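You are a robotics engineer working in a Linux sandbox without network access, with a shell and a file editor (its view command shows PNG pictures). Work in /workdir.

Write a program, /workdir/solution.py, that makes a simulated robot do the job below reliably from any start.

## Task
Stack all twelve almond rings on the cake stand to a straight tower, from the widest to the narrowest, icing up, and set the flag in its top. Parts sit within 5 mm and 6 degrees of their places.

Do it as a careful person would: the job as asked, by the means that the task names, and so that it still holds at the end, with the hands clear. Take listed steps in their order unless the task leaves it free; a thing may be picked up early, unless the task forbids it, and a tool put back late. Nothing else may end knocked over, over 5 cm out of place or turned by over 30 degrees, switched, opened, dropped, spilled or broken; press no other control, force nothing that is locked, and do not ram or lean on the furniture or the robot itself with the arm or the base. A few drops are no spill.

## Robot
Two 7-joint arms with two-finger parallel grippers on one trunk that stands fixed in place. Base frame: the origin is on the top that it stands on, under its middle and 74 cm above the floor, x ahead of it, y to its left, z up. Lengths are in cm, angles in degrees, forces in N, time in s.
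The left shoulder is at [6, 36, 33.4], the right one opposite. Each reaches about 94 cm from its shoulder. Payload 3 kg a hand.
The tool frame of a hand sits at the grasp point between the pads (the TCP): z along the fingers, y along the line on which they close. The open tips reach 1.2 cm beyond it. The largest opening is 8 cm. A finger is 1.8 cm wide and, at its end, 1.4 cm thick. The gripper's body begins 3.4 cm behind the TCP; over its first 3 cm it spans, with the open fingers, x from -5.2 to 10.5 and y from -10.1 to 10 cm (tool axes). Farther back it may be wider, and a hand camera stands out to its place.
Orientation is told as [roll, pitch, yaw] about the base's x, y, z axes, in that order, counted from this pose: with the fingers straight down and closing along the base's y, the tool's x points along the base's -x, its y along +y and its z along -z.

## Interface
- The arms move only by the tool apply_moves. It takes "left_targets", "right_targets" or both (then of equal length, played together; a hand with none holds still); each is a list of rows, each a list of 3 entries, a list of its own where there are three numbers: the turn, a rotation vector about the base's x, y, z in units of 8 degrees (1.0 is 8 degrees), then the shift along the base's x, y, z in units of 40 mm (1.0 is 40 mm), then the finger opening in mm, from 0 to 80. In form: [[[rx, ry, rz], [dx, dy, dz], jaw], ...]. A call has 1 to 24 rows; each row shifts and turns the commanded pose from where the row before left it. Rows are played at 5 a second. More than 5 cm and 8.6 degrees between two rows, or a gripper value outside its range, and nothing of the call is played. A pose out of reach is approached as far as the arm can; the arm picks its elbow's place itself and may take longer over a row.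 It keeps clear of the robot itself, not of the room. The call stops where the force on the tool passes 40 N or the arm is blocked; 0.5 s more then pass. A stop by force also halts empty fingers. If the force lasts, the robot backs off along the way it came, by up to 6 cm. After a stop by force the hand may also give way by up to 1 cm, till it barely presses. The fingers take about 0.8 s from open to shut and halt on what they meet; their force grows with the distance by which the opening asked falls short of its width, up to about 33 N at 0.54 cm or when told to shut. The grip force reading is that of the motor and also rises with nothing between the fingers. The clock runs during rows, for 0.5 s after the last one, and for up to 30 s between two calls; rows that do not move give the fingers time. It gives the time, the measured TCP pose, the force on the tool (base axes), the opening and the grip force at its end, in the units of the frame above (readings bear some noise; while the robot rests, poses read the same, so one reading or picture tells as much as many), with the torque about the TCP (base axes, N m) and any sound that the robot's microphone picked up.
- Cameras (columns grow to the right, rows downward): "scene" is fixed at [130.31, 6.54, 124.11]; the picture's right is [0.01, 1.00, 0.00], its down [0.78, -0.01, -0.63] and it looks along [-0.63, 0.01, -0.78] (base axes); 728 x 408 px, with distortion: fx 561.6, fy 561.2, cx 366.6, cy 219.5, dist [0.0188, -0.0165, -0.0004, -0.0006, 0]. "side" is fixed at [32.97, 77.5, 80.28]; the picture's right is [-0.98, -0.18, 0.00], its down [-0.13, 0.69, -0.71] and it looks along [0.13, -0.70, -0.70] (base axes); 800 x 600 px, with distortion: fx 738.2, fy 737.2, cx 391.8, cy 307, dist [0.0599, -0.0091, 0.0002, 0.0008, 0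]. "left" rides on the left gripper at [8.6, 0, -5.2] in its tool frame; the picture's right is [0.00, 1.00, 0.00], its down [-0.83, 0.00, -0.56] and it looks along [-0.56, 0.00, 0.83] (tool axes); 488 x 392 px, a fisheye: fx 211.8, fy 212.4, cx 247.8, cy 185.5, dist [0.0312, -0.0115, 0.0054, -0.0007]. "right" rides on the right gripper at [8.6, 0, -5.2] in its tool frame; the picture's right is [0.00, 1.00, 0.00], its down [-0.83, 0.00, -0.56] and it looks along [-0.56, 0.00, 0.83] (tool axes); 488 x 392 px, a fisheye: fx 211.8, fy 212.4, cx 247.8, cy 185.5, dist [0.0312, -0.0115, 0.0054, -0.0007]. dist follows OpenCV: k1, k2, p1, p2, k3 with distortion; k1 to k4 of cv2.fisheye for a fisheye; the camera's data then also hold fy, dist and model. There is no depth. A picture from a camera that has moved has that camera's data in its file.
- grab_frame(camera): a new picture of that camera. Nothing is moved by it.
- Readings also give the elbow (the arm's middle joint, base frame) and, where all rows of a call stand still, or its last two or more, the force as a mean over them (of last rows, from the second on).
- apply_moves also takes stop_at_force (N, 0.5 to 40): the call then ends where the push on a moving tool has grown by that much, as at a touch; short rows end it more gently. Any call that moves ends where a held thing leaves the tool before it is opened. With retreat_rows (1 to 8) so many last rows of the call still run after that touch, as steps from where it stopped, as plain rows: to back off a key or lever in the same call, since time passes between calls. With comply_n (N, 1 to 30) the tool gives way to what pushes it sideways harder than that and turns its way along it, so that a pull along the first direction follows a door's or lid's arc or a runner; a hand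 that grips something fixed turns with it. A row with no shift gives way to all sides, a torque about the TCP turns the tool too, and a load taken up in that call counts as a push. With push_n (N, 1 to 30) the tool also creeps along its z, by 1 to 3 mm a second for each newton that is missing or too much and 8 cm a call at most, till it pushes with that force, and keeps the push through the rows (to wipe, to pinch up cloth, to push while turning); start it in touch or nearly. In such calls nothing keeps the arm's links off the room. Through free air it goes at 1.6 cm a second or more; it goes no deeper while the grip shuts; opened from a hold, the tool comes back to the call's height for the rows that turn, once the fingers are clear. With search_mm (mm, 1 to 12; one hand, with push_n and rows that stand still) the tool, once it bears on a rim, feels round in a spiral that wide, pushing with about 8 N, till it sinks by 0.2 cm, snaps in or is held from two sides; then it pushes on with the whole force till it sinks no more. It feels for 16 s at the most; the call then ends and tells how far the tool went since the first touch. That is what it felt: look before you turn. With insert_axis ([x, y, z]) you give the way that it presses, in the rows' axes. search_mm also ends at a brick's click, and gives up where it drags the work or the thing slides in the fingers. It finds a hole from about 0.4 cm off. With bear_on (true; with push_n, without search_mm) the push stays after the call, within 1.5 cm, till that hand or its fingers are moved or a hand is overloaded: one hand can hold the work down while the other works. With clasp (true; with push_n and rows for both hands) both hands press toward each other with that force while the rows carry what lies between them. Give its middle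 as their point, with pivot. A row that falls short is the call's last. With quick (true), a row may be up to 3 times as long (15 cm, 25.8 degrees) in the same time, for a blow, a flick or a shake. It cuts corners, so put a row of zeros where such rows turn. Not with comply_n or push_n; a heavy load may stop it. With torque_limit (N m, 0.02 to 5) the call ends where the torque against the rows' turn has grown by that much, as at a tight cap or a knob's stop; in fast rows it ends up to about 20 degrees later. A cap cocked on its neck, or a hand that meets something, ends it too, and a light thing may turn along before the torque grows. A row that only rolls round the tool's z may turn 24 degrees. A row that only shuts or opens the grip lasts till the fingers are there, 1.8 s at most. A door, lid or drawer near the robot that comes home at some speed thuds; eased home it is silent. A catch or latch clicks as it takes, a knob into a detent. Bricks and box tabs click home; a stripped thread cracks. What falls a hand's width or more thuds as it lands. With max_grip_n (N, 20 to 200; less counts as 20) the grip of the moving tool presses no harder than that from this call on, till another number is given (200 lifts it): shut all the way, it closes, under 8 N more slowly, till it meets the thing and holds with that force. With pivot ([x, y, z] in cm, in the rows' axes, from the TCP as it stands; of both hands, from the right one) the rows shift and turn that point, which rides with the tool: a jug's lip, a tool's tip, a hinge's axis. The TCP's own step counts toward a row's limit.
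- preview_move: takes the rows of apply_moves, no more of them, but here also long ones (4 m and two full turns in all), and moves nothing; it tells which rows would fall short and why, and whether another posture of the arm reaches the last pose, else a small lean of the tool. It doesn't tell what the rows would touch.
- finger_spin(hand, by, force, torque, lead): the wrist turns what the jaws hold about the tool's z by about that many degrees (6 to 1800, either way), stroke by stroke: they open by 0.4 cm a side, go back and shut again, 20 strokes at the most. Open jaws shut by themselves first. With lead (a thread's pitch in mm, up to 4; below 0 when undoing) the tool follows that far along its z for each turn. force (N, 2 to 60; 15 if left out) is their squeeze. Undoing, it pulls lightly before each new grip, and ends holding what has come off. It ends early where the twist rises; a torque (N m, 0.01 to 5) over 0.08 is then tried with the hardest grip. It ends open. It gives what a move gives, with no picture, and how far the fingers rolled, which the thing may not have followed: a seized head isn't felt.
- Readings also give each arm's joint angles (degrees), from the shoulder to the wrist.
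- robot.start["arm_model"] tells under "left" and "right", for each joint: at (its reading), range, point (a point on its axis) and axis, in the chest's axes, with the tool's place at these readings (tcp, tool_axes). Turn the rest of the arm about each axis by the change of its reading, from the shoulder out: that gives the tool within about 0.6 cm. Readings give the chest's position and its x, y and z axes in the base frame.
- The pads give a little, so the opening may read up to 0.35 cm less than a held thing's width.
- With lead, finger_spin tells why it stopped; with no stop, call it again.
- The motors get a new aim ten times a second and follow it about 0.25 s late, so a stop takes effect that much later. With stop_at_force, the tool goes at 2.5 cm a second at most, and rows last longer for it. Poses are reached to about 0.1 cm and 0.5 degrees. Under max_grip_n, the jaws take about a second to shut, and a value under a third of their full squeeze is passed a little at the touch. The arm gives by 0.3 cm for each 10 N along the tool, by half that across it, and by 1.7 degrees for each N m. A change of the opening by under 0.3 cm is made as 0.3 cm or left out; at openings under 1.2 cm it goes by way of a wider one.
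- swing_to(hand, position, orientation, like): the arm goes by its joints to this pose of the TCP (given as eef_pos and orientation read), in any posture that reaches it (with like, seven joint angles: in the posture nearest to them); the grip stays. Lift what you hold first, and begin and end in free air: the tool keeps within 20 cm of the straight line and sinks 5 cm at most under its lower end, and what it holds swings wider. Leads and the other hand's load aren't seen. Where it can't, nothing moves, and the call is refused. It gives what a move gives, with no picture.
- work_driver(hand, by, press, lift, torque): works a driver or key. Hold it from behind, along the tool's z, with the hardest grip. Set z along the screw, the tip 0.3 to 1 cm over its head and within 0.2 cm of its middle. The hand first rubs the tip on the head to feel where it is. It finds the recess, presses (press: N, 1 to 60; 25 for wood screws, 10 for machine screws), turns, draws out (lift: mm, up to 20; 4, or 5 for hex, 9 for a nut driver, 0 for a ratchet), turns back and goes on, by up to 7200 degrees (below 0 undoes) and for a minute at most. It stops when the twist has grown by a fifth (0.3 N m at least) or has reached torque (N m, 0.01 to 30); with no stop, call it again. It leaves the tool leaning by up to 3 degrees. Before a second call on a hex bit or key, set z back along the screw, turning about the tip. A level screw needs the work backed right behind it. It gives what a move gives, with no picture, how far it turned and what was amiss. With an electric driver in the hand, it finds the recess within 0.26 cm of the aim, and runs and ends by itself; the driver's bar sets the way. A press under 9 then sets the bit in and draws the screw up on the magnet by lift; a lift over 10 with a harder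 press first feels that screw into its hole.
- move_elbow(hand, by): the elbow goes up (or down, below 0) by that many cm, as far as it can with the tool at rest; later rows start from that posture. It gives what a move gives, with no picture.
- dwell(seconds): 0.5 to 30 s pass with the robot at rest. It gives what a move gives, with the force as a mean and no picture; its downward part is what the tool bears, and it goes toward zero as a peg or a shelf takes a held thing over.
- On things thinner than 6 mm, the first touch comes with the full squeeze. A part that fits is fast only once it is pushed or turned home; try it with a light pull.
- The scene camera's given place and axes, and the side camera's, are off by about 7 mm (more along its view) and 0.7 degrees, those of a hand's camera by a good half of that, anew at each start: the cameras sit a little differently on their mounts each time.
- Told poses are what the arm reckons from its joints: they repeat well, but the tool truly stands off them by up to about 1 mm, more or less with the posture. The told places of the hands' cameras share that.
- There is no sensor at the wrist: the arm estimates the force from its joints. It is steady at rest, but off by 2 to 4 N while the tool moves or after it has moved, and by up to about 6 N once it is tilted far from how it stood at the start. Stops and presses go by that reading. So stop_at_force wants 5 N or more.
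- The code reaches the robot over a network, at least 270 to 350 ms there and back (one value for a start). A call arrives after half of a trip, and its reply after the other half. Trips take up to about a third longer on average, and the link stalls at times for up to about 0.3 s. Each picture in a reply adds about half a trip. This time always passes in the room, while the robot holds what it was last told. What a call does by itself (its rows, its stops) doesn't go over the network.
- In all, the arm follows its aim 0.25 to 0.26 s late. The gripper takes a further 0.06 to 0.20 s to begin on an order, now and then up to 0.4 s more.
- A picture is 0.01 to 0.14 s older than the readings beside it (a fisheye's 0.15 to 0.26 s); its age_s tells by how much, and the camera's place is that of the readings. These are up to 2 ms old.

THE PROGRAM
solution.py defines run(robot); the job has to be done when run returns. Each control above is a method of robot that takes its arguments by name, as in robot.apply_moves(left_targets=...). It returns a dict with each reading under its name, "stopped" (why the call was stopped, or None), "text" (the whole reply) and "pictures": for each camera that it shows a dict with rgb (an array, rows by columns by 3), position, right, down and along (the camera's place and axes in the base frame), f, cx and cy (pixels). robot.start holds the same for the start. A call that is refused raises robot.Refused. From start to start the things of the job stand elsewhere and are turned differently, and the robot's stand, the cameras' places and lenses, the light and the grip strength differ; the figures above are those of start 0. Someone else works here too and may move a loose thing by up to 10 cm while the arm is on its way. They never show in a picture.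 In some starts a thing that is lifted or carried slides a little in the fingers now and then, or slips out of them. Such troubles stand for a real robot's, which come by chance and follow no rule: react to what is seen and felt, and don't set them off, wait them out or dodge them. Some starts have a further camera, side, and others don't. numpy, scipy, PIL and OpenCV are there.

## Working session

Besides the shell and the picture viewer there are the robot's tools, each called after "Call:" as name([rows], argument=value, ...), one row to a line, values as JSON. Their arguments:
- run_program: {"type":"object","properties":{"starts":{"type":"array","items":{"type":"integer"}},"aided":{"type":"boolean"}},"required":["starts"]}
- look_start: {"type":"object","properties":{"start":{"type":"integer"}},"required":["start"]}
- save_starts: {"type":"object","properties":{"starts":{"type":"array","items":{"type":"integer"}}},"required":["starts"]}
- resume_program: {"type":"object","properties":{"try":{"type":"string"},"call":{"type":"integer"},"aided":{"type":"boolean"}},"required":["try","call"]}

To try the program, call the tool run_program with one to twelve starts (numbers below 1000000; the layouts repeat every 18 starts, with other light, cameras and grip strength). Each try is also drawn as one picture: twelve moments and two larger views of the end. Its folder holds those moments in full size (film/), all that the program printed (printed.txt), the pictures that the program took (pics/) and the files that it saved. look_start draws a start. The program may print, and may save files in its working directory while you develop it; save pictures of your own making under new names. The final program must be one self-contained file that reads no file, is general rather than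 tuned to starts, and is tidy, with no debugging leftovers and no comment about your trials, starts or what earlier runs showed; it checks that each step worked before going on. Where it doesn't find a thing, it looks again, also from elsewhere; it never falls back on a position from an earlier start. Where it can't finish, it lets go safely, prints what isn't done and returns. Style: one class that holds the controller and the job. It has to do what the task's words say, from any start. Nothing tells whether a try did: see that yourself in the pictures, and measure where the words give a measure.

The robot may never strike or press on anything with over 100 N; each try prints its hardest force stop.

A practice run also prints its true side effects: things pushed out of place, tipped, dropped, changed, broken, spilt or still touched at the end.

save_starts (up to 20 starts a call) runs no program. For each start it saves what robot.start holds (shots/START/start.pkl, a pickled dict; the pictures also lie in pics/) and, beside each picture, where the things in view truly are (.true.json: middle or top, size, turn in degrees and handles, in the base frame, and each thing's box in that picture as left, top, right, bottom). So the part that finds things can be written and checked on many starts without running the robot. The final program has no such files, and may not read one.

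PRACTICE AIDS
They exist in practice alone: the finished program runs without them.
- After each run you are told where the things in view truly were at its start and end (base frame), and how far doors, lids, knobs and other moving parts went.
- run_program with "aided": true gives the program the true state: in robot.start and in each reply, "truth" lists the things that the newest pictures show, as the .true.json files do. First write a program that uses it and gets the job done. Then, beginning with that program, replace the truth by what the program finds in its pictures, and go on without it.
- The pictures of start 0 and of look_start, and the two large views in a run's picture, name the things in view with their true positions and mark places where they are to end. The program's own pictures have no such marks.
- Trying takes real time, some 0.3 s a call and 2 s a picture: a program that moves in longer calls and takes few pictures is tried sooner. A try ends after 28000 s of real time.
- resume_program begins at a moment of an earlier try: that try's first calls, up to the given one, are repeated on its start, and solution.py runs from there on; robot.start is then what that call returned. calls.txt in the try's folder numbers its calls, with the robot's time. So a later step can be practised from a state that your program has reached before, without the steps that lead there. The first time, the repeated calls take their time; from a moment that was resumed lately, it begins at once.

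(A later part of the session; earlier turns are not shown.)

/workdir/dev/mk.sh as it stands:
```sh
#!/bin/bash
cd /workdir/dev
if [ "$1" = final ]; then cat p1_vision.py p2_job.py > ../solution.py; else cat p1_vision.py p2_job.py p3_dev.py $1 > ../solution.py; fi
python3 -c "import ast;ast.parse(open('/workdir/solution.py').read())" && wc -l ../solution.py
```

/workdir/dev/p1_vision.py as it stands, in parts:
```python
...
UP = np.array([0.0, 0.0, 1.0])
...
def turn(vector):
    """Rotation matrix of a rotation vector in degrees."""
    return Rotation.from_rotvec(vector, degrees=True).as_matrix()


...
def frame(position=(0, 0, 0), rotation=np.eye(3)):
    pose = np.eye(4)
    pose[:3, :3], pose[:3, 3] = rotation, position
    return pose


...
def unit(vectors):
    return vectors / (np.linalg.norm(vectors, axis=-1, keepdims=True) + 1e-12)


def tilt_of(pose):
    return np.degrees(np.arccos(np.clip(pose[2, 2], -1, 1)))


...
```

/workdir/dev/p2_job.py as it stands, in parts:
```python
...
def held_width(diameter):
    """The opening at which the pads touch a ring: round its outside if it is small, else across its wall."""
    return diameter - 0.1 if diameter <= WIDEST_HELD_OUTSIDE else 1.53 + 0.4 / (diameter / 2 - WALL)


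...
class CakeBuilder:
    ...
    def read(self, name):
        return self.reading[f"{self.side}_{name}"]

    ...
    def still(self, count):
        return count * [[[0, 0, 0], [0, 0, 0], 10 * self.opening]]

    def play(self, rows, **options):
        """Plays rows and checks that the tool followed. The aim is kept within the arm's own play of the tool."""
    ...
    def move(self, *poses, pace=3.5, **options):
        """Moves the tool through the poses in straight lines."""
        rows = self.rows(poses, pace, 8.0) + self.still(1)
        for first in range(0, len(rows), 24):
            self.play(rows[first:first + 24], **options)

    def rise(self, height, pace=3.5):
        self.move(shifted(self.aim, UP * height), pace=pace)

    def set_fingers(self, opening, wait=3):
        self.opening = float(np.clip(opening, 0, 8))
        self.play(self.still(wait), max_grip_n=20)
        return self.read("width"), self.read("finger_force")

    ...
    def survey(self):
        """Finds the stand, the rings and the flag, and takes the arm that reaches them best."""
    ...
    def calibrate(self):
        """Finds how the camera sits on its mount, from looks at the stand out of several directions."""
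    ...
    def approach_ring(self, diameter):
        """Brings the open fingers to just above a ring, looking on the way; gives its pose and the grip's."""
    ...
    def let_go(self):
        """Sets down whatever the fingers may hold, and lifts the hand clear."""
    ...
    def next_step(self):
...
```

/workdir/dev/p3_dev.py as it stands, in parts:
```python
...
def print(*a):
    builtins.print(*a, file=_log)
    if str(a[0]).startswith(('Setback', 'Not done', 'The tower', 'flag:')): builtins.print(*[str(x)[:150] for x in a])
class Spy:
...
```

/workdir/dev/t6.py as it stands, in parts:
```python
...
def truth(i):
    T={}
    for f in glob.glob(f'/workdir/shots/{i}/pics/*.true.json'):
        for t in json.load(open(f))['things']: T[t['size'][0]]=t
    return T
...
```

View /workdir/my/show.png

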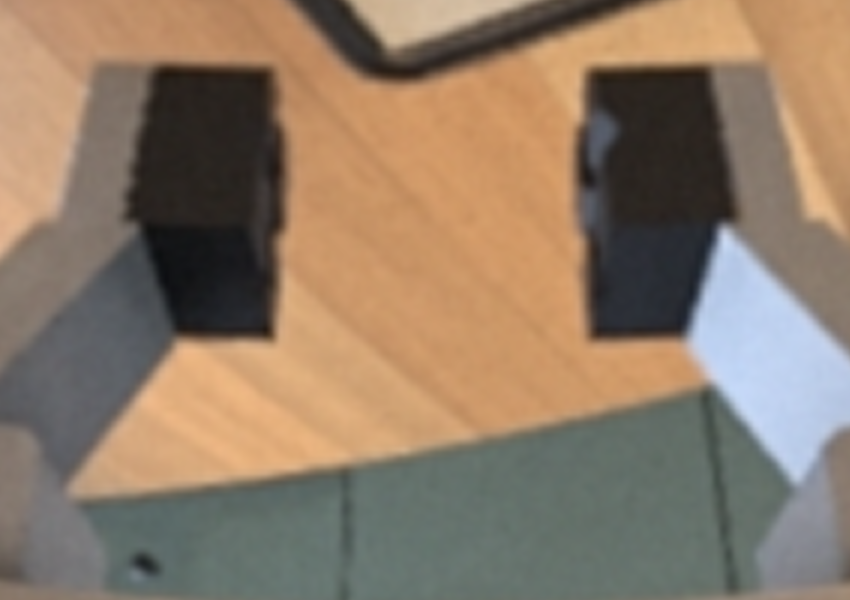

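```bash
cd /workdir/dev; cat > e13.py <<'EOF'

# ---- repeated closings
class Exp(DevBuilder):
    def cycles(s, D, ring, grip, stages, n, swing):
        spy = s.robot; rng = np.random.default_rng(int(D*10)); w = held_width(D); forces = []; wide = min(8, w + (1.3 if w > 3 else 0.8))
        t0 = np.array(spy.truth[D]['centre']); centre0 = ring[:3, 3]
        per = 24 // (3 + len(stages) + 1)
        k = 0
        while k < n:
            drift = (np.array(spy.truth[D]['centre']) - t0) * (1, 1, 0)
            rows = []; keep = s.aim; a0 = rng.uniform(-swing, swing)
            for j in range(per):
                c = centre0 + drift
                R = turn(UP * (a0 + rng.uniform(-2, 2)))
                g = frame(c + R @ (grip[:3, 3] - centre0) + rng.uniform(-1, 1, 3) * (.07, .07, .05), R @ grip[:3, :3])
                s.opening = wide
                mv = s.rows([g], 5, 8.5)
                if len(rows) + len(mv) + 3 + len(stages) > 24: break
                rows += s.still(1) + mv + s.still(1); s.aim = g
                for st in stages:
                    s.opening = 0 if st is None else w + st; rows += s.still(1)
                rows += s.still(1); k += 1
            s.aim = keep
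            try: s.play(rows, max_grip_n=20)
            except Setback: pass
            if s.reading.get('heard') or s.reading['stopped']:
                builtins.print(D, stages, 'BROKE by', k, s.reading.get('heard'), (s.reading['stopped'] or '')[:30], 'lean %.0f' % (180 - tilt_of(grip)), np.round(forces[-6:]).tolist()); break
            forces.append(s.read('finger_force'))
        else:
            builtins.print(D, stages, 'ok', k, 'F %.1f..%.1f..%.1f' % (min(forces), np.median(forces), max(forces)), 'lean %.0f' % (180 - tilt_of(grip)))
        s.set_fingers(wide); s.rise(5)
    def build(s):
        s.survey(); s.calibrate()
        for D, stages, n, swing in PLAN:
            try:
                ring, grip = s.approach_ring(D)
                if s.opening < held_width(D) + 0.4: builtins.print(D, 'tight'); s.rise(4); continue
                s.move(grip, pace=0.4, stop_at_force=8)
                s.cycles(D, ring, grip, stages, n, swing)
            except Setback as e:
                builtins.print(D, 'setback', e); s.let_go()
def run(robot):
    spy = Spy(robot); spy.job = Exp(spy); spy.job.build()
EOF
./mk.sh e13.py; echo "PLAN=[(10.8,[-.133],100,12),(9.2,[-.133],100,12),(10.0,[-.133],100,12),(8.4,[-.133],100,12)]" >> ../solution.py
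```

```text
1273 ../solution.py
```

Call:
run_program(starts=[1,3], aided=true)

```text
start 1: the program ran to its end; ended at 782 s after 281 calls; force stops 0; side effects: none; picture: runs/021_start1/film.png
truly, at the start (base frame, cm): china cake stand middle [37.1, 6.7, 1.7], turned 45.0 degrees; almond ring middle [9.5, -14.3, 1.1], turned 46.0 degrees; almond ring middle [59.5, 33.7, 1.1], turned 79.0 degrees; almond ring middle [29.4, -13.6, 1.1], turned 120.0 degrees; almond ring middle [59.2, 14.1, 1.1], turned 153.0 degrees; almond ring middle [70.6, 23.5, 1.1], turned -170.0 degrees; almond ring middle [19.2, -2.0, 1.1], turned -129.0 degrees; almond ring middle [47.6, 25.8, 1.1], turned -96.0 degrees; almond ring middle [19.1, -26.5, 1.1], turned -55.0 degrees; almond ring middle [9.5, -14.3, 1.1], turned -18.0 degrees; almond ring middle [59.5, 33.7, 1.1], turned 15.0 degrees; almond ring middle [29.4, -13.6, 1.1], turned 56.0 degrees; almond ring middle [59.2, 14.1, 1.1], turned 89.0 degrees; marzipan top with flag middle [50.4, 16.8, 4.2], turned 52.0 degrees; almond ring tray middle [58.7, 23.9, 0.7], turned 42.0 degrees
truly, at the end (base frame, cm): china cake stand middle [37.1, 6.7, 1.7], turned 45.0 degrees; almond ring middle [9.5, -14.3, 1.1], turned 46.0 degrees; almond ring middle [59.6, 33.7, 1.1], turned 79.0 degrees; almond ring middle [29.4, -13.6, 1.1], turned 120.0 degrees; almond ring middle [59.2, 14.1, 1.1], turned 153.0 degrees; almond ring middle [67.9, 21.8, 1.1], turned 165.0 degrees; almond ring middle [16.3, -3.2, 1.1], turned -138.0 degrees; almond ring middle [47.4, 22.7, 1.1], turned -60.0 degrees; almond ring middle [19.1, -26.5, 1.1], turned -55.0 degrees; almond ring middle [9.5, -14.3, 1.1],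 turned -18.0 degrees; almond ring middle [59.6, 33.7, 1.1], turned 15.0 degrees; almond ring middle [29.4, -13.6, 1.1], turned 56.0 degrees; almond ring middle [59.2, 14.1, 1.1], turned 89.0 degrees; marzipan top with flag middle [50.5, 16.8, 4.2], turned 51.0 degrees; almond ring sheet middle [19.0, -14.1, 0.4], turned 46.0 degrees
10.8 [-0.133] ok 100 F 3.4..4.9..11.9 lean 0
9.2 [-0.133] ok 100 F 4.2..7.9..11.6 lean 0
10.0 [-0.133] ok 100 F 4.0..7.2..11.3 lean 0
8.4 setback the move was cut short (out of reach)

start 3: the program ran to its end; ended at 836 s after 182 calls; force stops 0; side effects: none; picture: runs/021_start3/film.png
truly, at the start (base frame, cm): china cake stand middle [37.1, 6.7, 1.7], turned 45.0 degrees; almond ring middle [9.3, -14.8, 1.1], turned 48.0 degrees; almond ring middle [60.9, 35.9, 1.1], turned 75.0 degrees; almond ring middle [29.2, -13.4, 1.1], turned 122.0 degrees; almond ring middle [59.1, 16.3, 1.1], turned 149.0 degrees; almond ring middle [71.1, 24.9, 1.1], turned -174.0 degrees; almond ring middle [18.6, -2.2, 1.1], turned -127.0 degrees; almond ring middle [48.4, 28.8, 1.1], turned -100.0 degrees; almond ring middle [19.4, -24.9, 1.1], turned 165.0 degrees; almond ring middle [9.3, -14.8, 1.1], turned -16.0 degrees; almond ring middle [60.9, 35.9, 1.1], turned 11.0 degrees; almond ring middle [29.2, -13.4, 1.1], turned 58.0 degrees; almond ring middle [59.1, 16.3, 1.1], turned 85.0 degrees; marzipan top with flag middle [50.5, 19.7, 4.2], turned 48.0 degrees; almond ring tray middle [59.3, 26.1, 0.7], turned 38.0 degrees
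truly, at the end (base frame, cm): china cake stand middle [37.1, 6.7, 1.7], turned 45.0 degrees; almond ring middle [9.3, -14.8, 1.1], turned 48.0 degrees; almond ring middle [61.8, 35.8, 1.1], turned 74.0 degrees; almond ring middle [29.2, -13.4, 1.1], turned 122.0 degrees; almond ring middle [59.8, 16.2, 1.1], turned 148.0 degrees; almond ring middle [68.9, 23.4, 1.1], turned 167.0 degrees; almond ring middle [17.6, -4.3, 1.1], turned -112.0 degrees; almond ring middle [48.3, 29.2, 1.1], turned -110.0 degrees; almond ring middle [19.5, -25.4, 1.1], turned 170.0 degrees; almond ring middle [9.3, -14.8, 1.1], turned -16.0 degrees; almond ring middle [61.8, 35.8, 1.1], turned 10.0 degrees; almond ring middle [29.2, -13.4, 1.1], turned 58.0 degrees; almond ring middle [59.8, 16.2, 1.1], turned 84.0 degrees; marzipan top with flag middle [51.4, 19.7, 4.2], turned 47.0 degrees; almond ring sheet middle [18.8, -14.2, 0.4], turned 48.0 degrees
10.8 [-0.133] ok 100 F 2.8..4.4..6.5 lean 0
9.2 [-0.133] ok 100 F 3.0..5.6..7.0 lean 0
10.0 [-0.133] ok 100 F 2.7..5.4..7.2 lean 0
8.4 [-0.133] ok 100 F 0.0..3.9..12.1 lean 0
```

```bash
cd /workdir/dev; python3 - <<'EOF'
s=open('e13.py').read()
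s=s.replace("""        s.survey(); s.calibrate()
        for D, stages, n, swing in PLAN:
""","""        global WIDEST_HELD_OUTSIDE
        s.survey(); s.calibrate()
        while len(s.tower) < FIRST:
            try: s.next_step()
            except Setback as e: builtins.print('setback', e); s.let_go()
        for D, stages, n, swing, WIDEST_HELD_OUTSIDE in PLAN:
""")
s=s.replace("drift = (np.array(spy.truth[D]['centre']) - t0) * (1, 1, 0)","drift = (np.array(spy.truth[D]['centre']) - t0) * (1, 1, 0); drift -= 0.04 * unit(drift)")
s=s.replace("rng.uniform(-1, 1, 3) * (.07, .07, .05)","rng.uniform(-1, 1, 3) * (.06, .06, .05)")
open('e13.py','w').write(s)
EOF
./mk.sh e13.py; echo "FIRST=4; PLAN=[(8.4,[-.133],100,10,6.8),(7.6,[-.133],100,12,7.6),(6.8,[-.133],100,12,6.8),(6.0,[-.133],100,12,6.8),(5.2,[-.133],100,12,6.8),(7.6,[-.133],100,12,6.8)]" >> ../solution.py; grep -n "Setback\|!!\|pv " ../runs/021_start1/log.txt | grep -v "mv#" | cut -c1-330 | tail; grep "mv#" ../runs/021_start1/log.txt | tail -4
```

```text
1277 ../solution.py
155:      pv left hand would fall short: row 11, 14 (row 11: the arm would meet the other arm; short by 2.8 cm and 5.0 degrees; no clear posture reaches the last pose from here; it does with the tool turned by [-4.0, 14.0, 0.0] degrees about the base axes)
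156:      pv left hand would fall short: row 11, 14 (row 11: the arm would meet the other arm; short by 2.4 cm and 5.0 degrees; no clear posture reaches the last pose from here; it does with the tool turned by [-7.0, 13.0, 0.0] degrees about the base axes)
157:      pv left hand would fall short: row 11, 14 (row 11: the arm would meet the other arm; short by 1.7 cm and 4.0 degrees; no clear posture reaches the last pose from here; it does with the tool turned by [-9.0, 12.0, 0.0] degrees about the base axes)
162:      pv left hand would fall short: row 7, 8, 9, 10, 11, 12 (row 7: the arm would meet the robot's body; short by 0.3 cm and 7.0 degrees; no clear posture reaches the last pose from here; it does with the tool turned by [-14.0, 6.0, 0.0] degrees about the base axes)
163:      pv left hand would fall short: row 7, 8, 9, 10, 11 (row 7: the arm would meet the robot's body; short by 0.3 cm and 6.0 degrees; no clear posture reaches the last pose from here; it does with the tool turned by [-12.0, 8.0, 0.0] degrees about the base axes)
164:      pv left hand would fall short: row 7, 8, 9, 10, 11, 12, 13, 14 (row 7: the arm would meet the robot's body; short by 0.2 cm and 5.0 degrees; no clear posture reaches the last pose from here; it does with the tool turned by [-15.0, 4.0, 0.0] degrees about the base
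165:   !! 780.5 None | heard None | clock: 780.5
      mv#242 t764 24 [20.85, -20.81, 12.87] [0.3, 14.2, 112.2] w 2.46 0.0 F [0.5, -0.7, -0.3] q [75, 21, 0, 130, -6, 16, -168] pv 82
      mv#243 t766 3 [21.39, -21.74, 12.09] [0.0, 13.8, 106.8] w 2.46 0.1 F [-0.7, -0.5, 0.0] q [72, 23, 3, 127, -5, 16, -174] pv 0
      mv#280 t780 24 [21.55, -22.62, 10.95] [0.0, 11.6, 132.5] w 2.46 0.0 F [-1.0, -1.3, -0.3] q [85, 26, -10, 123, -4, 21, -147] pv 35
      mv#281 t782 3 [21.58, -22.59, 16.96] [0.0, 11.6, 132.4] w 2.46 0.0 F [0.3, -1.4, 0.3] q [85, 19, -9, 123, -6, 28, -146] pv 0
```

Call:
run_program(starts=[3,5], aided=true)

```text
start 3: the program ran to its end; ended at 1372 s after 369 calls; force stops 0; side effects: none; picture: runs/022_start3/film.png
truly, at the start (base frame, cm): china cake stand middle [37.1, 6.7, 1.7], turned 45.0 degrees; almond ring middle [9.3, -14.8, 1.1], turned 48.0 degrees; almond ring middle [60.9, 35.9, 1.1], turned 75.0 degrees; almond ring middle [29.2, -13.4, 1.1], turned 122.0 degrees; almond ring middle [59.1, 16.3, 1.1], turned 149.0 degrees; almond ring middle [71.1, 24.9, 1.1], turned -174.0 degrees; almond ring middle [18.6, -2.2, 1.1], turned -127.0 degrees; almond ring middle [48.4, 28.8, 1.1], turned -100.0 degrees; almond ring middle [19.4, -24.9, 1.1], turned 165.0 degrees; almond ring middle [9.3, -14.8, 1.1], turned -16.0 degrees; almond ring middle [60.9, 35.9, 1.1], turned 11.0 degrees; almond ring middle [29.2, -13.4, 1.1], turned 58.0 degrees; almond ring middle [59.1, 16.3, 1.1], turned 85.0 degrees; marzipan top with flag middle [50.5, 19.7, 4.2], turned 48.0 degrees; almond ring tray middle [59.3, 26.1, 0.7], turned 38.0 degrees
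truly, at the end (base frame, cm): china cake stand middle [37.1, 6.7, 1.7], turned 45.0 degrees; almond ring middle [37.2, 6.7, 4.1], turned 100.0 degrees; almond ring middle [37.1, 6.7, 5.4], turned 27.0 degrees; almond ring middle [37.1, 6.7, 6.7], turned 150.0 degrees; almond ring middle [37.1, 6.8, 8.0], turned 127.0 degrees; almond ring middle [71.1, 24.9, 1.1], turned -174.0 degrees; almond ring middle [18.6, -2.2, 1.1], turned -127.0 degrees; almond ring middle [48.4, 28.8, 1.1], turned -100.0 degrees; almond ring middle [18.7, -25.3, 1.1], turned 172.0 degrees; almond ring middle [7.0, -14.4, 1.1], turned -33.0 degrees; almond ring middle [60.3, 35.6, 1.1], turned 10.0 degrees; almond ring middle [27.1, -13.4, 1.1], turned 55.0 degrees; almond ring middle [54.8, 15.0, 1.1], turned 86.0 degrees; marzipan top with flag middle [50.5, 19.7, 4.2], turned 48.0 degrees; almond ring sheet middle [18.8, -14.2, 0.4], turned 48.0 degrees; pink cake box left front ear middle [26.4, -7.2, -35.9], turned to -0.0 degrees (shut 90.0, open 0.0)
truly, parts that move: pink cake box left front ear turns from 90 (shut) to 0 (open) degrees: -0 at the start, -0 to -0 on the way, -0 at the end
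8.4 [-0.133] ok 100 F 0.0..3.0..6.8 lean 0
7.6 [-0.133] ok 100 F 2.9..3.9..6.3 lean 0
6.8 [-0.133] ok 100 F 3.9..6.5..8.2 lean 0
6.0 [-0.133] ok 100 F 3.3..6.0..8.6 lean 0
5.2 [-0.133] ok 100 F 3.6..5.7..8.2 lean 14
7.6 [-0.133] ok 100 F 0.0..3.4..6.4 lean 0
7.6 setback the move was cut short (out of reach)

start 5: the program did not end by itself; ended at 23138 s after 28621 calls; force stops 0; side effects: pressed on the robot itself with the arm or base; picture: runs/022_start5/film.png
truly, at the start (base frame, cm): china cake stand middle [36.3, 5.8, 1.7], turned 46.0 degrees; almond ring middle [10.1, -17.7, 1.1], turned 46.0 degrees; almond ring middle [57.9, 37.3, 1.1], turned 87.0 degrees; almond ring middle [30.0, -16.9, 1.1], turned 120.0 degrees; almond ring middle [60.4, 17.8, 1.1], turned 161.0 degrees; almond ring middle [70.3, 28.9, 1.1], turned -162.0 degrees; almond ring middle [19.7, -5.4, 1.1], turned -129.0 degrees; almond ring middle [47.3, 27.7, 1.1], turned -88.0 degrees; almond ring middle [19.8, -29.9, 1.1], turned -55.0 degrees; almond ring middle [10.1, -17.7, 1.1], turned -18.0 degrees; almond ring middle [57.9, 37.3, 1.1], turned 23.0 degrees; almond ring middle [30.0, -16.9, 1.1], turned 56.0 degrees; almond ring middle [60.4, 17.8, 1.1], turned 97.0 degrees; marzipan top with flag middle [51.4, 19.3, 4.2], turned 60.0 degrees; almond ring tray middle [58.5, 27.5, 0.7], turned 50.0 degrees
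truly, at the end (base frame, cm): china cake stand middle [36.3, 5.8, 1.7], turned 46.0 degrees; almond ring middle [36.2, 5.6, 4.1], turned 102.0 degrees; almond ring middle [57.9, 37.3, 1.1], turned 87.0 degrees; almond ring middle [30.0, -16.9, 1.1], turned 120.0 degrees; almond ring middle [60.4, 17.8, 1.1], turned 161.0 degrees; almond ring middle [70.3, 28.9, 1.1], turned -162.0 degrees; almond ring middle [19.7, -5.4, 1.1], turned -129.0 degrees; almond ring middle [47.3, 27.7, 1.1], turned -88.0 degrees; almond ring middle [19.8, -29.9, 1.1], turned -55.0 degrees; almond ring middle [9.7, -18.3, 1.1], turned -19.0 degrees; almond ring middle [57.9, 37.3, 1.1], turned 23.0 degrees; almond ring middle [30.0, -16.9, 1.1], turned 56.0 degrees; almond ring middle [60.4, 17.8, 1.1], turned 97.0 degrees; marzipan top with flag middle [51.4, 19.3, 4.2], turned 60.0 degrees
truly, parts that move: pink cake box left inner wall turns from 90 (shut) to 0 (open) degrees: 0 at the start, 0 to 0 on the way, 0 at the end
the search found nothing
setback the search found nothing
setback the search found nothing
setback the search found nothing
setback the search found nothing
setback the search found nothing
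setback the search found nothing
setback the search found nothing
setback the search found nothing
setback the search found nothing
setback the search found nothing
setback the search found nothing
setback the search found nothing
setback the search found nothing
setback the search found nothing
setback the search found nothing
setback the search found nothing
setback the search found nothing
setback the search found nothing
setback the search found nothing
setback the search found nothing
setback the search found nothing
setback the search found nothing
setback the search found nothing
setback the search found nothing
setback the search found nothing
setback the search found nothing
setback the search found nothing
setback the search found nothing
setback the search found nothing
setback the search found nothing
setback the search found nothing
setback the search found nothing
setback the search found nothing
setback the search found nothing
setback the search found nothing
setback the search found nothing
setback the search found nothing
setback the search found nothing
setback the search found nothing
setback the search found nothing
setback the search found nothing
setback the search found nothing
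setback the search found nothing
setback the search found nothing
setback the search found nothing
setback the search found nothing
setback the search found nothing
setback the search found nothing
setback the search found nothing
setback the search found nothing
setback the search found nothing
setback the search found nothing
setback the search found nothing
setback the search found nothing
setback the search found nothing
setback the search found nothing
setback the search found nothing
setback the search found nothing
setback the search found nothing
setback the search found nothing
setback the search found nothing
setback the search found nothing
setback the search found nothing
setback the search found nothing
setback the search found nothing
setback the search found nothing
setback the search found nothing
setback the search found nothing
setback the search found nothing
setback the search found nothing
setback the search found nothing
setback the search found nothing
setback the search found nothing
setback the search found nothing
setback the search found nothing
```

```bash
cd /workdir/runs/022_start5; df -h /workdir | tail -1; ls | wc -l; du -sh .; grep -n "== ring\|seen\|Setback\|!!\|ring 1\|not where" log.txt | head -40 | cut -c1-330
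```

```text
/dev/vda        252G  4.4G   77G   6% /
2594
2.1G	.
2:      seen 13.2:0.87(57.6,36.8,1.8) 11.6:0.90(60.1,17.6,1.9) 10.8:0.83(69.6,28.3,2.5) 9.2:0.90(47.2,27.3,2.0) 6.8:0.83(57.5,36.6,2.3) 5.2:0.90(60.1,17.5,1.8) | stand [36.1  5.4] | flag (array([50.4, 17.5,  2. ]), 60, 0.05)
4:      seen 13.2:0.87(57.6,36.8,1.8) 11.6:0.90(60.1,17.6,1.9) 10.8:0.83(69.6,28.3,2.5) 9.2:0.90(47.2,27.3,2.0) 6.8:0.83(57.5,36.6,2.3) 5.2:0.90(60.1,17.5,1.8) | stand [36.1  5.4] | flag (array([50.4, 17.5,  2. ]), 60, 0.05)
8:      seen 14.0:0.80(10.5,-17.2,2.2) 13.2:0.87(57.6,36.8,1.8) 11.6:0.90(60.1,17.6,1.9) 10.8:0.83(69.6,28.3,2.5) 10.0:0.88(19.9,-5.2,2.0) 9.2:0.90(47.2,27.3,2.0) 7.6:0.82(10.6,-17.1,2.4) 6.8:0.83(57.5,36.6,2.3) 5.2:0.90(59.8,17.6,2.0) | stand [36.1  5.4] | flag (array([50.6, 18. ,  2. ]), 60, 0.34)
22:== ring 14.0
25:      seen 14.0:0.95(10.1,-17.8,1.1) 13.2:0.87(57.6,36.8,1.8) 11.6:0.90(60.1,17.6,1.9) 10.8:0.83(69.6,28.3,2.5) 10.0:0.88(19.9,-5.2,2.0) 9.2:0.90(47.2,27.3,2.0) 8.4:0.93(19.7,-29.7,1.2) 7.6:0.95(10.1,-17.8,1.1) 6.8:0.83(57.5,36.6,2.3) 5.2:0.90(59.8,17.6,2.0) | stand [36.3  5.7] | flag (array([50.6, 18. ,  2. ]), 60, 0.34)
43:   !! 68.3 stopped in row 4 (left hand): the force on the tool changed by as much as was asked; the commanded pose now lies on the row's line, as far along as the tool got | heard None | clock: 68.3
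47:== ring 14.0
50:      seen 13.2:0.87(57.6,36.8,1.8) 11.6:0.90(60.1,17.6,1.9) 10.8:0.83(69.6,28.3,2.5) 10.0:0.90(20.1,-5.2,1.6) 9.2:0.90(47.2,27.3,2.0) 8.4:0.93(19.7,-29.7,1.2) 7.6:0.95(10.1,-17.8,1.1) 6.8:0.83(57.5,36.6,2.3) 5.2:0.90(59.8,17.6,2.0) | stand [36.3  5.7] | flag (array([50.6, 17.7,  2. ]), 60, 0.32)
53:      seen 13.2:0.90(57.9,37.1,1.1) 11.6:0.92(60.3,17.7,1.3) 10.8:0.91(70.1,28.6,1.4) 10.0:0.90(20.1,-5.2,1.6) 9.2:0.93(47.4,27.4,1.3) 8.4:0.93(19.7,-29.7,1.2) 7.6:0.95(10.1,-17.8,1.1) 6.8:0.90(57.8,36.8,1.5) 5.2:0.93(60.2,17.7,1.7) | stand [36.3  5.7] | flag (array([50.6, 17.7,  2. ]), 60, 0.32)
56:      seen 13.2:0.90(57.9,37.1,1.1) 11.6:0.92(60.3,17.7,1.3) 10.8:0.91(70.1,28.6,1.4) 10.0:0.90(20.1,-5.2,1.6) 9.2:0.93(47.4,27.4,1.3) 8.4:0.93(19.7,-29.7,1.2) 7.6:0.95(10.1,-17.8,1.1) 6.8:0.90(57.8,36.8,1.5) 5.2:0.93(60.2,17.7,1.7) | stand [36.3  5.7] | flag (array([50.6, 17.7,  2. ]), 61, 0.86)
60:      seen 13.2:0.90(57.9,37.1,1.1) 12.4:0.92(30.0,-17.0,1.1) 11.6:0.92(60.3,17.7,1.3) 10.8:0.91(70.1,28.6,1.4) 10.0:0.93(19.7,-5.5,1.2) 9.2:0.93(47.4,27.4,1.3) 8.4:0.93(19.7,-29.7,1.2) 7.6:0.92(9.9,-18.2,1.6) 6.8:0.90(57.8,36.8,1.5) 6.0:0.92(29.8,-16.9,1.5) 5.2:0.93(60.2,17.7,1.7) | stand [36.3  5.7] | flag (array([50.6, 17.
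63:      seen 13.2:0.90(57.9,37.1,1.1) 12.4:0.92(30.0,-17.0,1.1) 11.6:0.92(60.3,17.7,1.3) 10.8:0.91(70.1,28.6,1.4) 10.0:0.93(19.7,-5.5,1.2) 9.2:0.93(47.4,27.4,1.3) 8.4:0.93(19.7,-29.7,1.2) 7.6:0.92(9.9,-18.2,1.6) 6.8:0.90(57.8,36.8,1.5) 6.0:0.92(29.8,-16.9,1.5) 5.2:0.93(60.2,17.7,1.7) | stand [36.3  5.7] | flag (array([50.6, 17.
66:      seen 13.2:0.90(57.9,37.1,1.1) 12.4:0.92(30.0,-17.0,1.1) 11.6:0.92(60.5,17.6,1.2) 10.8:0.91(70.1,28.6,1.4) 10.0:0.93(19.7,-5.5,1.2) 9.2:0.93(47.4,27.4,1.3) 8.4:0.93(19.7,-29.7,1.2) 7.6:0.92(9.9,-18.2,1.6) 6.8:0.90(57.8,36.8,1.5) 6.0:0.92(29.8,-16.9,1.5) 5.2:0.92(60.5,17.5,1.4) | stand [36.3  5.7] | flag (array([50.6, 17.
69:      seen 13.2:0.90(57.9,37.1,1.1) 12.4:0.92(30.0,-17.0,1.1) 11.6:0.92(60.5,17.6,1.2) 10.8:0.91(70.1,28.6,1.4) 10.0:0.93(19.7,-5.5,1.2) 9.2:0.92(47.2,27.6,1.3) 8.4:0.93(19.7,-29.7,1.2) 7.6:0.92(9.9,-18.2,1.6) 6.8:0.91(57.3,37.0,1.8) 6.0:0.92(29.8,-16.9,1.5) 5.2:0.92(60.5,17.5,1.4) | stand [36.3  5.7] | flag (array([50.6, 17.
72:      seen 13.2:0.90(57.9,37.1,1.1) 12.4:0.92(30.0,-17.0,1.1) 11.6:0.92(60.5,17.6,1.2) 10.8:0.91(70.1,28.6,1.4) 10.0:0.92(19.6,-5.3,1.4) 9.2:0.92(47.2,27.6,1.3) 8.4:0.93(19.7,-29.7,1.2) 7.6:0.92(9.9,-18.2,1.6) 6.8:0.91(57.3,37.0,1.8) 6.0:0.92(29.8,-16.9,1.5) 5.2:0.92(60.5,17.5,1.4) | stand [36.3  5.7] | flag (array([50.6, 17.
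77:      seen 13.2:0.90(57.9,37.1,1.1) 12.4:0.93(30.0,-17.0,1.1) 11.6:0.92(60.5,17.6,1.2) 10.8:0.91(70.1,28.6,1.4) 10.0:0.92(19.6,-5.3,1.4) 9.2:0.92(47.2,27.6,1.3) 8.4:0.93(19.7,-29.7,1.2) 7.6:0.92(9.9,-18.2,1.6) 6.8:0.91(57.3,37.0,1.8) 6.0:0.93(30.1,-17.0,1.3) 5.2:0.92(60.5,17.5,1.4) | stand [36.3  5.7] | flag (array([50.6, 17.
81:      seen 13.2:0.90(57.9,37.1,1.1) 12.4:0.93(30.0,-17.0,1.1) 11.6:0.92(60.5,17.6,1.2) 10.8:0.91(70.1,28.6,1.4) 10.0:0.92(19.6,-5.3,1.4) 9.2:0.92(47.2,27.6,1.3) 8.4:0.93(19.7,-29.7,1.2) 7.6:0.92(9.9,-18.2,1.6) 6.8:0.91(57.3,37.0,1.8) 6.0:0.93(30.1,-17.0,1.3) 5.2:0.92(60.5,17.5,1.4) | stand [36.3  5.7] | flag (array([50.5, 17.
84:      seen 13.2:0.90(57.9,37.1,1.1) 12.4:0.93(30.0,-17.0,1.1) 11.6:0.92(60.5,17.6,1.2) 10.8:0.93(70.4,28.7,1.1) 10.0:0.92(19.6,-5.3,1.4) 9.2:0.92(47.2,27.6,1.3) 8.4:0.93(19.7,-29.7,1.2) 7.6:0.92(9.9,-18.2,1.6) 6.8:0.92(58.3,37.0,1.6) 6.0:0.93(30.1,-17.0,1.3) 5.2:0.92(60.5,17.5,1.4) | stand [36.3  5.7] | flag (array([50.5, 17.
87:      seen 13.2:0.92(57.9,37.2,1.1) 12.4:0.93(30.0,-17.0,1.1) 11.6:0.92(60.5,17.6,1.2) 10.8:0.93(70.4,28.7,1.1) 10.0:0.92(19.6,-5.3,1.4) 9.2:0.92(47.2,27.6,1.3) 8.4:0.93(19.7,-29.7,1.2) 7.6:0.92(9.9,-18.2,1.6) 6.8:0.93(57.9,37.3,1.2) 6.0:0.93(30.1,-17.0,1.3) 5.2:0.92(60.5,17.5,1.4) | stand [36.3  5.7] | flag (array([50.5, 17.
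90:      seen 13.2:0.92(57.9,37.2,1.1) 12.4:0.93(30.0,-17.0,1.1) 11.6:0.92(60.5,17.6,1.2) 10.8:0.93(70.4,28.7,1.1) 10.0:0.92(19.6,-5.3,1.4) 9.2:0.92(47.2,27.6,1.3) 8.4:0.93(19.7,-29.7,1.2) 7.6:0.92(9.9,-18.2,1.6) 6.8:0.93(57.9,37.3,1.2) 6.0:0.93(30.1,-17.0,1.3) 5.2:0.92(60.5,17.5,1.4) | stand [36.3  5.7] | flag (array([50.5, 17.
91:   !! 153.2 stopped in row 10 (left hand): the arm was blocked; the commanded pose is now the measured one | heard None | clock: 153.2
97:== ring 14.0
103:      seen 13.2:0.92(57.9,37.2,1.1) 12.4:0.93(30.0,-17.0,1.1) 11.6:0.92(60.5,17.6,1.2) 10.8:0.93(70.4,28.7,1.1) 10.0:0.92(19.6,-5.3,1.4) 9.2:0.92(47.2,27.6,1.3) 8.4:0.93(19.7,-29.7,1.2) 7.6:0.92(9.9,-18.2,1.6) 6.8:0.93(57.9,37.3,1.2) 6.0:0.93(30.1,-17.0,1.3) 5.2:0.92(60.5,17.5,1.4) | stand [36.3  5.7] | flag (array([50.6, 17
106:      seen 13.2:0.92(57.9,37.2,1.1) 12.4:0.93(30.0,-17.0,1.1) 11.6:0.93(60.4,17.7,1.1) 10.8:0.93(70.4,28.7,1.1) 10.0:0.92(19.6,-5.3,1.4) 9.2:0.93(47.4,27.5,1.2) 8.4:0.93(19.7,-29.7,1.2) 7.6:0.92(9.9,-18.2,1.6) 6.8:0.93(57.9,37.3,1.2) 6.0:0.93(30.1,-17.0,1.3) 5.2:0.93(60.2,17.8,1.7) | stand [36.3  5.7] | flag (array([50.6, 17
109:      seen 13.2:0.92(57.9,37.2,1.1) 12.4:0.93(30.0,-17.0,1.1) 11.6:0.93(60.4,17.7,1.1) 10.8:0.93(70.4,28.7,1.1) 10.0:0.92(19.6,-5.3,1.4) 9.2:0.93(47.4,27.5,1.2) 8.4:0.93(19.7,-29.7,1.2) 7.6:0.92(9.9,-18.2,1.6) 6.8:0.93(57.9,37.3,1.2) 6.0:0.93(30.1,-17.0,1.3) 5.2:0.93(60.2,17.8,1.7) | stand [36.3  5.7] | flag (array([50.6, 17
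113:      seen 13.2:0.92(57.9,37.2,1.1) 12.4:0.92(30.0,-17.0,1.1) 11.6:0.93(60.4,17.7,1.1) 10.8:0.93(70.4,28.7,1.1) 10.0:0.91(19.8,-5.5,1.2) 9.2:0.93(47.4,27.5,1.2) 8.4:0.93(19.7,-29.7,1.2) 7.6:0.91(10.0,-18.2,1.7) 6.8:0.93(57.9,37.3,1.2) 6.0:0.92(29.9,-16.9,1.5) 5.2:0.93(60.2,17.8,1.7) | stand [36.3  5.7] | flag (array([50.6, 1
116:      seen 13.2:0.92(57.9,37.2,1.1) 12.4:0.92(30.0,-17.0,1.1) 11.6:0.93(60.4,17.7,1.1) 10.8:0.93(70.4,28.7,1.1) 10.0:0.91(19.8,-5.5,1.2) 9.2:0.93(47.4,27.5,1.2) 8.4:0.93(19.7,-29.7,1.2) 7.6:0.91(10.0,-18.2,1.7) 6.8:0.93(57.9,37.3,1.2) 6.0:0.92(29.9,-16.9,1.5) 5.2:0.93(60.2,17.8,1.7) | stand [36.3  5.7] | flag (array([50.6, 1
119:      seen 13.2:0.92(57.9,37.2,1.1) 12.4:0.92(30.0,-17.0,1.1) 11.6:0.92(60.5,17.6,1.1) 10.8:0.93(70.4,28.7,1.1) 10.0:0.91(19.8,-5.5,1.2) 9.2:0.93(47.4,27.5,1.2) 8.4:0.93(19.7,-29.7,1.2) 7.6:0.91(10.0,-18.2,1.7) 6.8:0.93(57.9,37.3,1.2) 6.0:0.92(29.9,-16.9,1.5) 5.2:0.92(60.5,17.4,1.6) | stand [36.3  5.7] | flag (array([50.6, 1
122:      seen 13.2:0.92(57.9,37.2,1.1) 12.4:0.92(30.0,-17.0,1.1) 11.6:0.92(60.5,17.6,1.1) 10.8:0.93(70.4,28.7,1.1) 10.0:0.91(19.8,-5.5,1.2) 9.2:0.92(47.1,27.6,1.3) 8.4:0.93(19.7,-29.7,1.2) 7.6:0.91(10.0,-18.2,1.7) 6.8:0.93(57.9,37.3,1.2) 6.0:0.92(29.9,-16.9,1.5) 5.2:0.92(60.5,17.4,1.6) | stand [36.3  5.7] | flag (array([50.6, 1
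128:      seen 13.2:0.92(57.9,37.2,1.1) 12.4:0.92(30.0,-17.0,1.1) 11.6:0.92(60.5,17.6,1.1) 10.8:0.93(70.4,28.7,1.1) 10.0:0.91(19.8,-5.5,1.2) 9.2:0.92(47.1,27.6,1.3) 8.4:0.93(19.7,-29.7,1.2) 7.6:0.91(10.0,-18.2,1.7) 6.8:0.93(57.9,37.3,1.2) 6.0:0.92(29.9,-16.9,1.5) 5.2:0.92(60.5,17.4,1.6) | stand [36.3  5.7] | flag (array([50.6, 1
133:      seen 13.2:0.92(57.9,37.2,1.1) 12.4:0.93(30.0,-17.0,1.1) 11.6:0.92(60.5,17.6,1.1) 10.8:0.93(70.4,28.7,1.1) 10.0:0.91(19.8,-5.5,1.2) 9.2:0.92(47.1,27.6,1.3) 8.4:0.93(19.7,-29.7,1.2) 7.6:0.91(10.0,-18.2,1.7) 6.8:0.93(57.9,37.3,1.2) 6.0:0.93(30.1,-17.1,1.5) 5.2:0.92(60.5,17.4,1.6) | stand [36.3  5.7] | flag (array([50.6, 1
137:      seen 13.2:0.92(57.9,37.2,1.1) 12.4:0.93(30.0,-17.0,1.1) 11.6:0.92(60.5,17.6,1.1) 10.8:0.93(70.4,28.7,1.1) 10.0:0.91(19.8,-5.5,1.2) 9.2:0.92(47.1,27.6,1.3) 8.4:0.93(19.7,-29.7,1.2) 7.6:0.91(10.0,-18.2,1.7) 6.8:0.93(57.9,37.3,1.2) 6.0:0.93(30.1,-17.1,1.5) 5.2:0.92(60.5,17.4,1.6) | stand [36.3  5.7] | flag (array([50.5, 1
140:      seen 13.2:0.92(57.9,37.2,1.1) 12.4:0.93(30.0,-17.0,1.1) 11.6:0.92(60.5,17.6,1.1) 10.8:0.93(70.4,28.7,1.1) 10.0:0.91(19.8,-5.5,1.2) 9.2:0.92(47.1,27.6,1.3) 8.4:0.93(19.7,-29.7,1.2) 7.6:0.91(10.0,-18.2,1.7) 6.8:0.93(57.9,37.3,1.2) 6.0:0.93(30.1,-17.1,1.5) 5.2:0.92(60.5,17.4,1.6) | stand [36.3  5.7] | flag (array([50.6, 1
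143:      seen 13.2:0.93(57.8,37.2,1.1) 12.4:0.93(30.0,-17.0,1.1) 11.6:0.92(60.5,17.6,1.1) 10.8:0.93(70.4,28.7,1.1) 10.0:0.91(19.8,-5.5,1.2) 9.2:0.92(47.1,27.6,1.3) 8.4:0.93(19.7,-29.7,1.2) 7.6:0.91(10.0,-18.2,1.7) 6.8:0.93(57.9,37.3,1.5) 6.0:0.93(30.1,-17.1,1.5) 5.2:0.92(60.5,17.4,1.6) | stand [36.3  5.7] | flag (array([50.4, 1
146:      seen 13.2:0.93(57.8,37.2,1.1) 12.4:0.93(30.0,-17.0,1.1) 11.6:0.92(60.5,17.6,1.1) 10.8:0.93(70.4,28.7,1.1) 10.0:0.91(19.8,-5.5,1.2) 9.2:0.92(47.1,27.6,1.3) 8.4:0.93(19.7,-29.7,1.2) 7.6:0.91(10.0,-18.2,1.7) 6.8:0.93(57.9,37.3,1.5) 6.0:0.93(30.1,-17.1,1.5) 5.2:0.92(60.5,17.4,1.6) | stand [36.3  5.7] | flag (array([50.5, 1
149:      seen 13.2:0.93(57.8,37.2,1.1) 12.4:0.93(30.0,-17.0,1.1) 11.6:0.92(60.5,17.6,1.1) 10.8:0.93(70.4,28.7,1.1) 10.0:0.91(19.8,-5.5,1.2) 9.2:0.92(47.1,27.6,1.3) 8.4:0.93(19.7,-29.7,1.2) 7.6:0.91(10.0,-18.2,1.7) 6.8:0.93(57.9,37.3,1.5) 6.0:0.93(30.1,-17.1,1.5) 5.2:0.92(60.5,17.4,1.6) | stand [36.3  5.7] | flag (array([50.5, 1
153:   !! 289.2 None | heard None | clock: 289.2
155:== ring 14.0
161:      seen 13.2:0.93(57.8,37.2,1.1) 12.4:0.93(30.0,-17.0,1.1) 11.6:0.92(60.4,17.7,1.2) 10.8:0.93(70.4,28.7,1.1) 10.0:0.91(19.8,-5.5,1.2) 9.2:0.92(47.4,27.5,1.3) 8.4:0.93(19.7,-29.7,1.2) 7.6:0.91(10.0,-18.2,1.7) 6.8:0.93(57.9,37.3,1.5) 6.0:0.93(30.1,-17.1,1.5) 5.2:0.93(60.3,17.8,1.6) | stand [36.3  5.7] | flag (array([50.5, 1
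165:      seen 13.2:0.93(57.8,37.2,1.1) 12.4:0.93(30.0,-17.0,1.1) 11.6:0.92(60.4,17.7,1.2) 10.8:0.93(70.4,28.7,1.1) 10.0:0.91(19.8,-5.5,1.2) 9.2:0.92(47.4,27.5,1.3) 8.4:0.93(19.7,-29.7,1.2) 7.6:0.91(10.0,-18.2,1.7) 6.8:0.93(57.9,37.3,1.5) 6.0:0.93(30.1,-17.1,1.5) 5.2:0.93(60.3,17.8,1.6) | stand [36.3  5.7] | flag (array([50.7, 1
```

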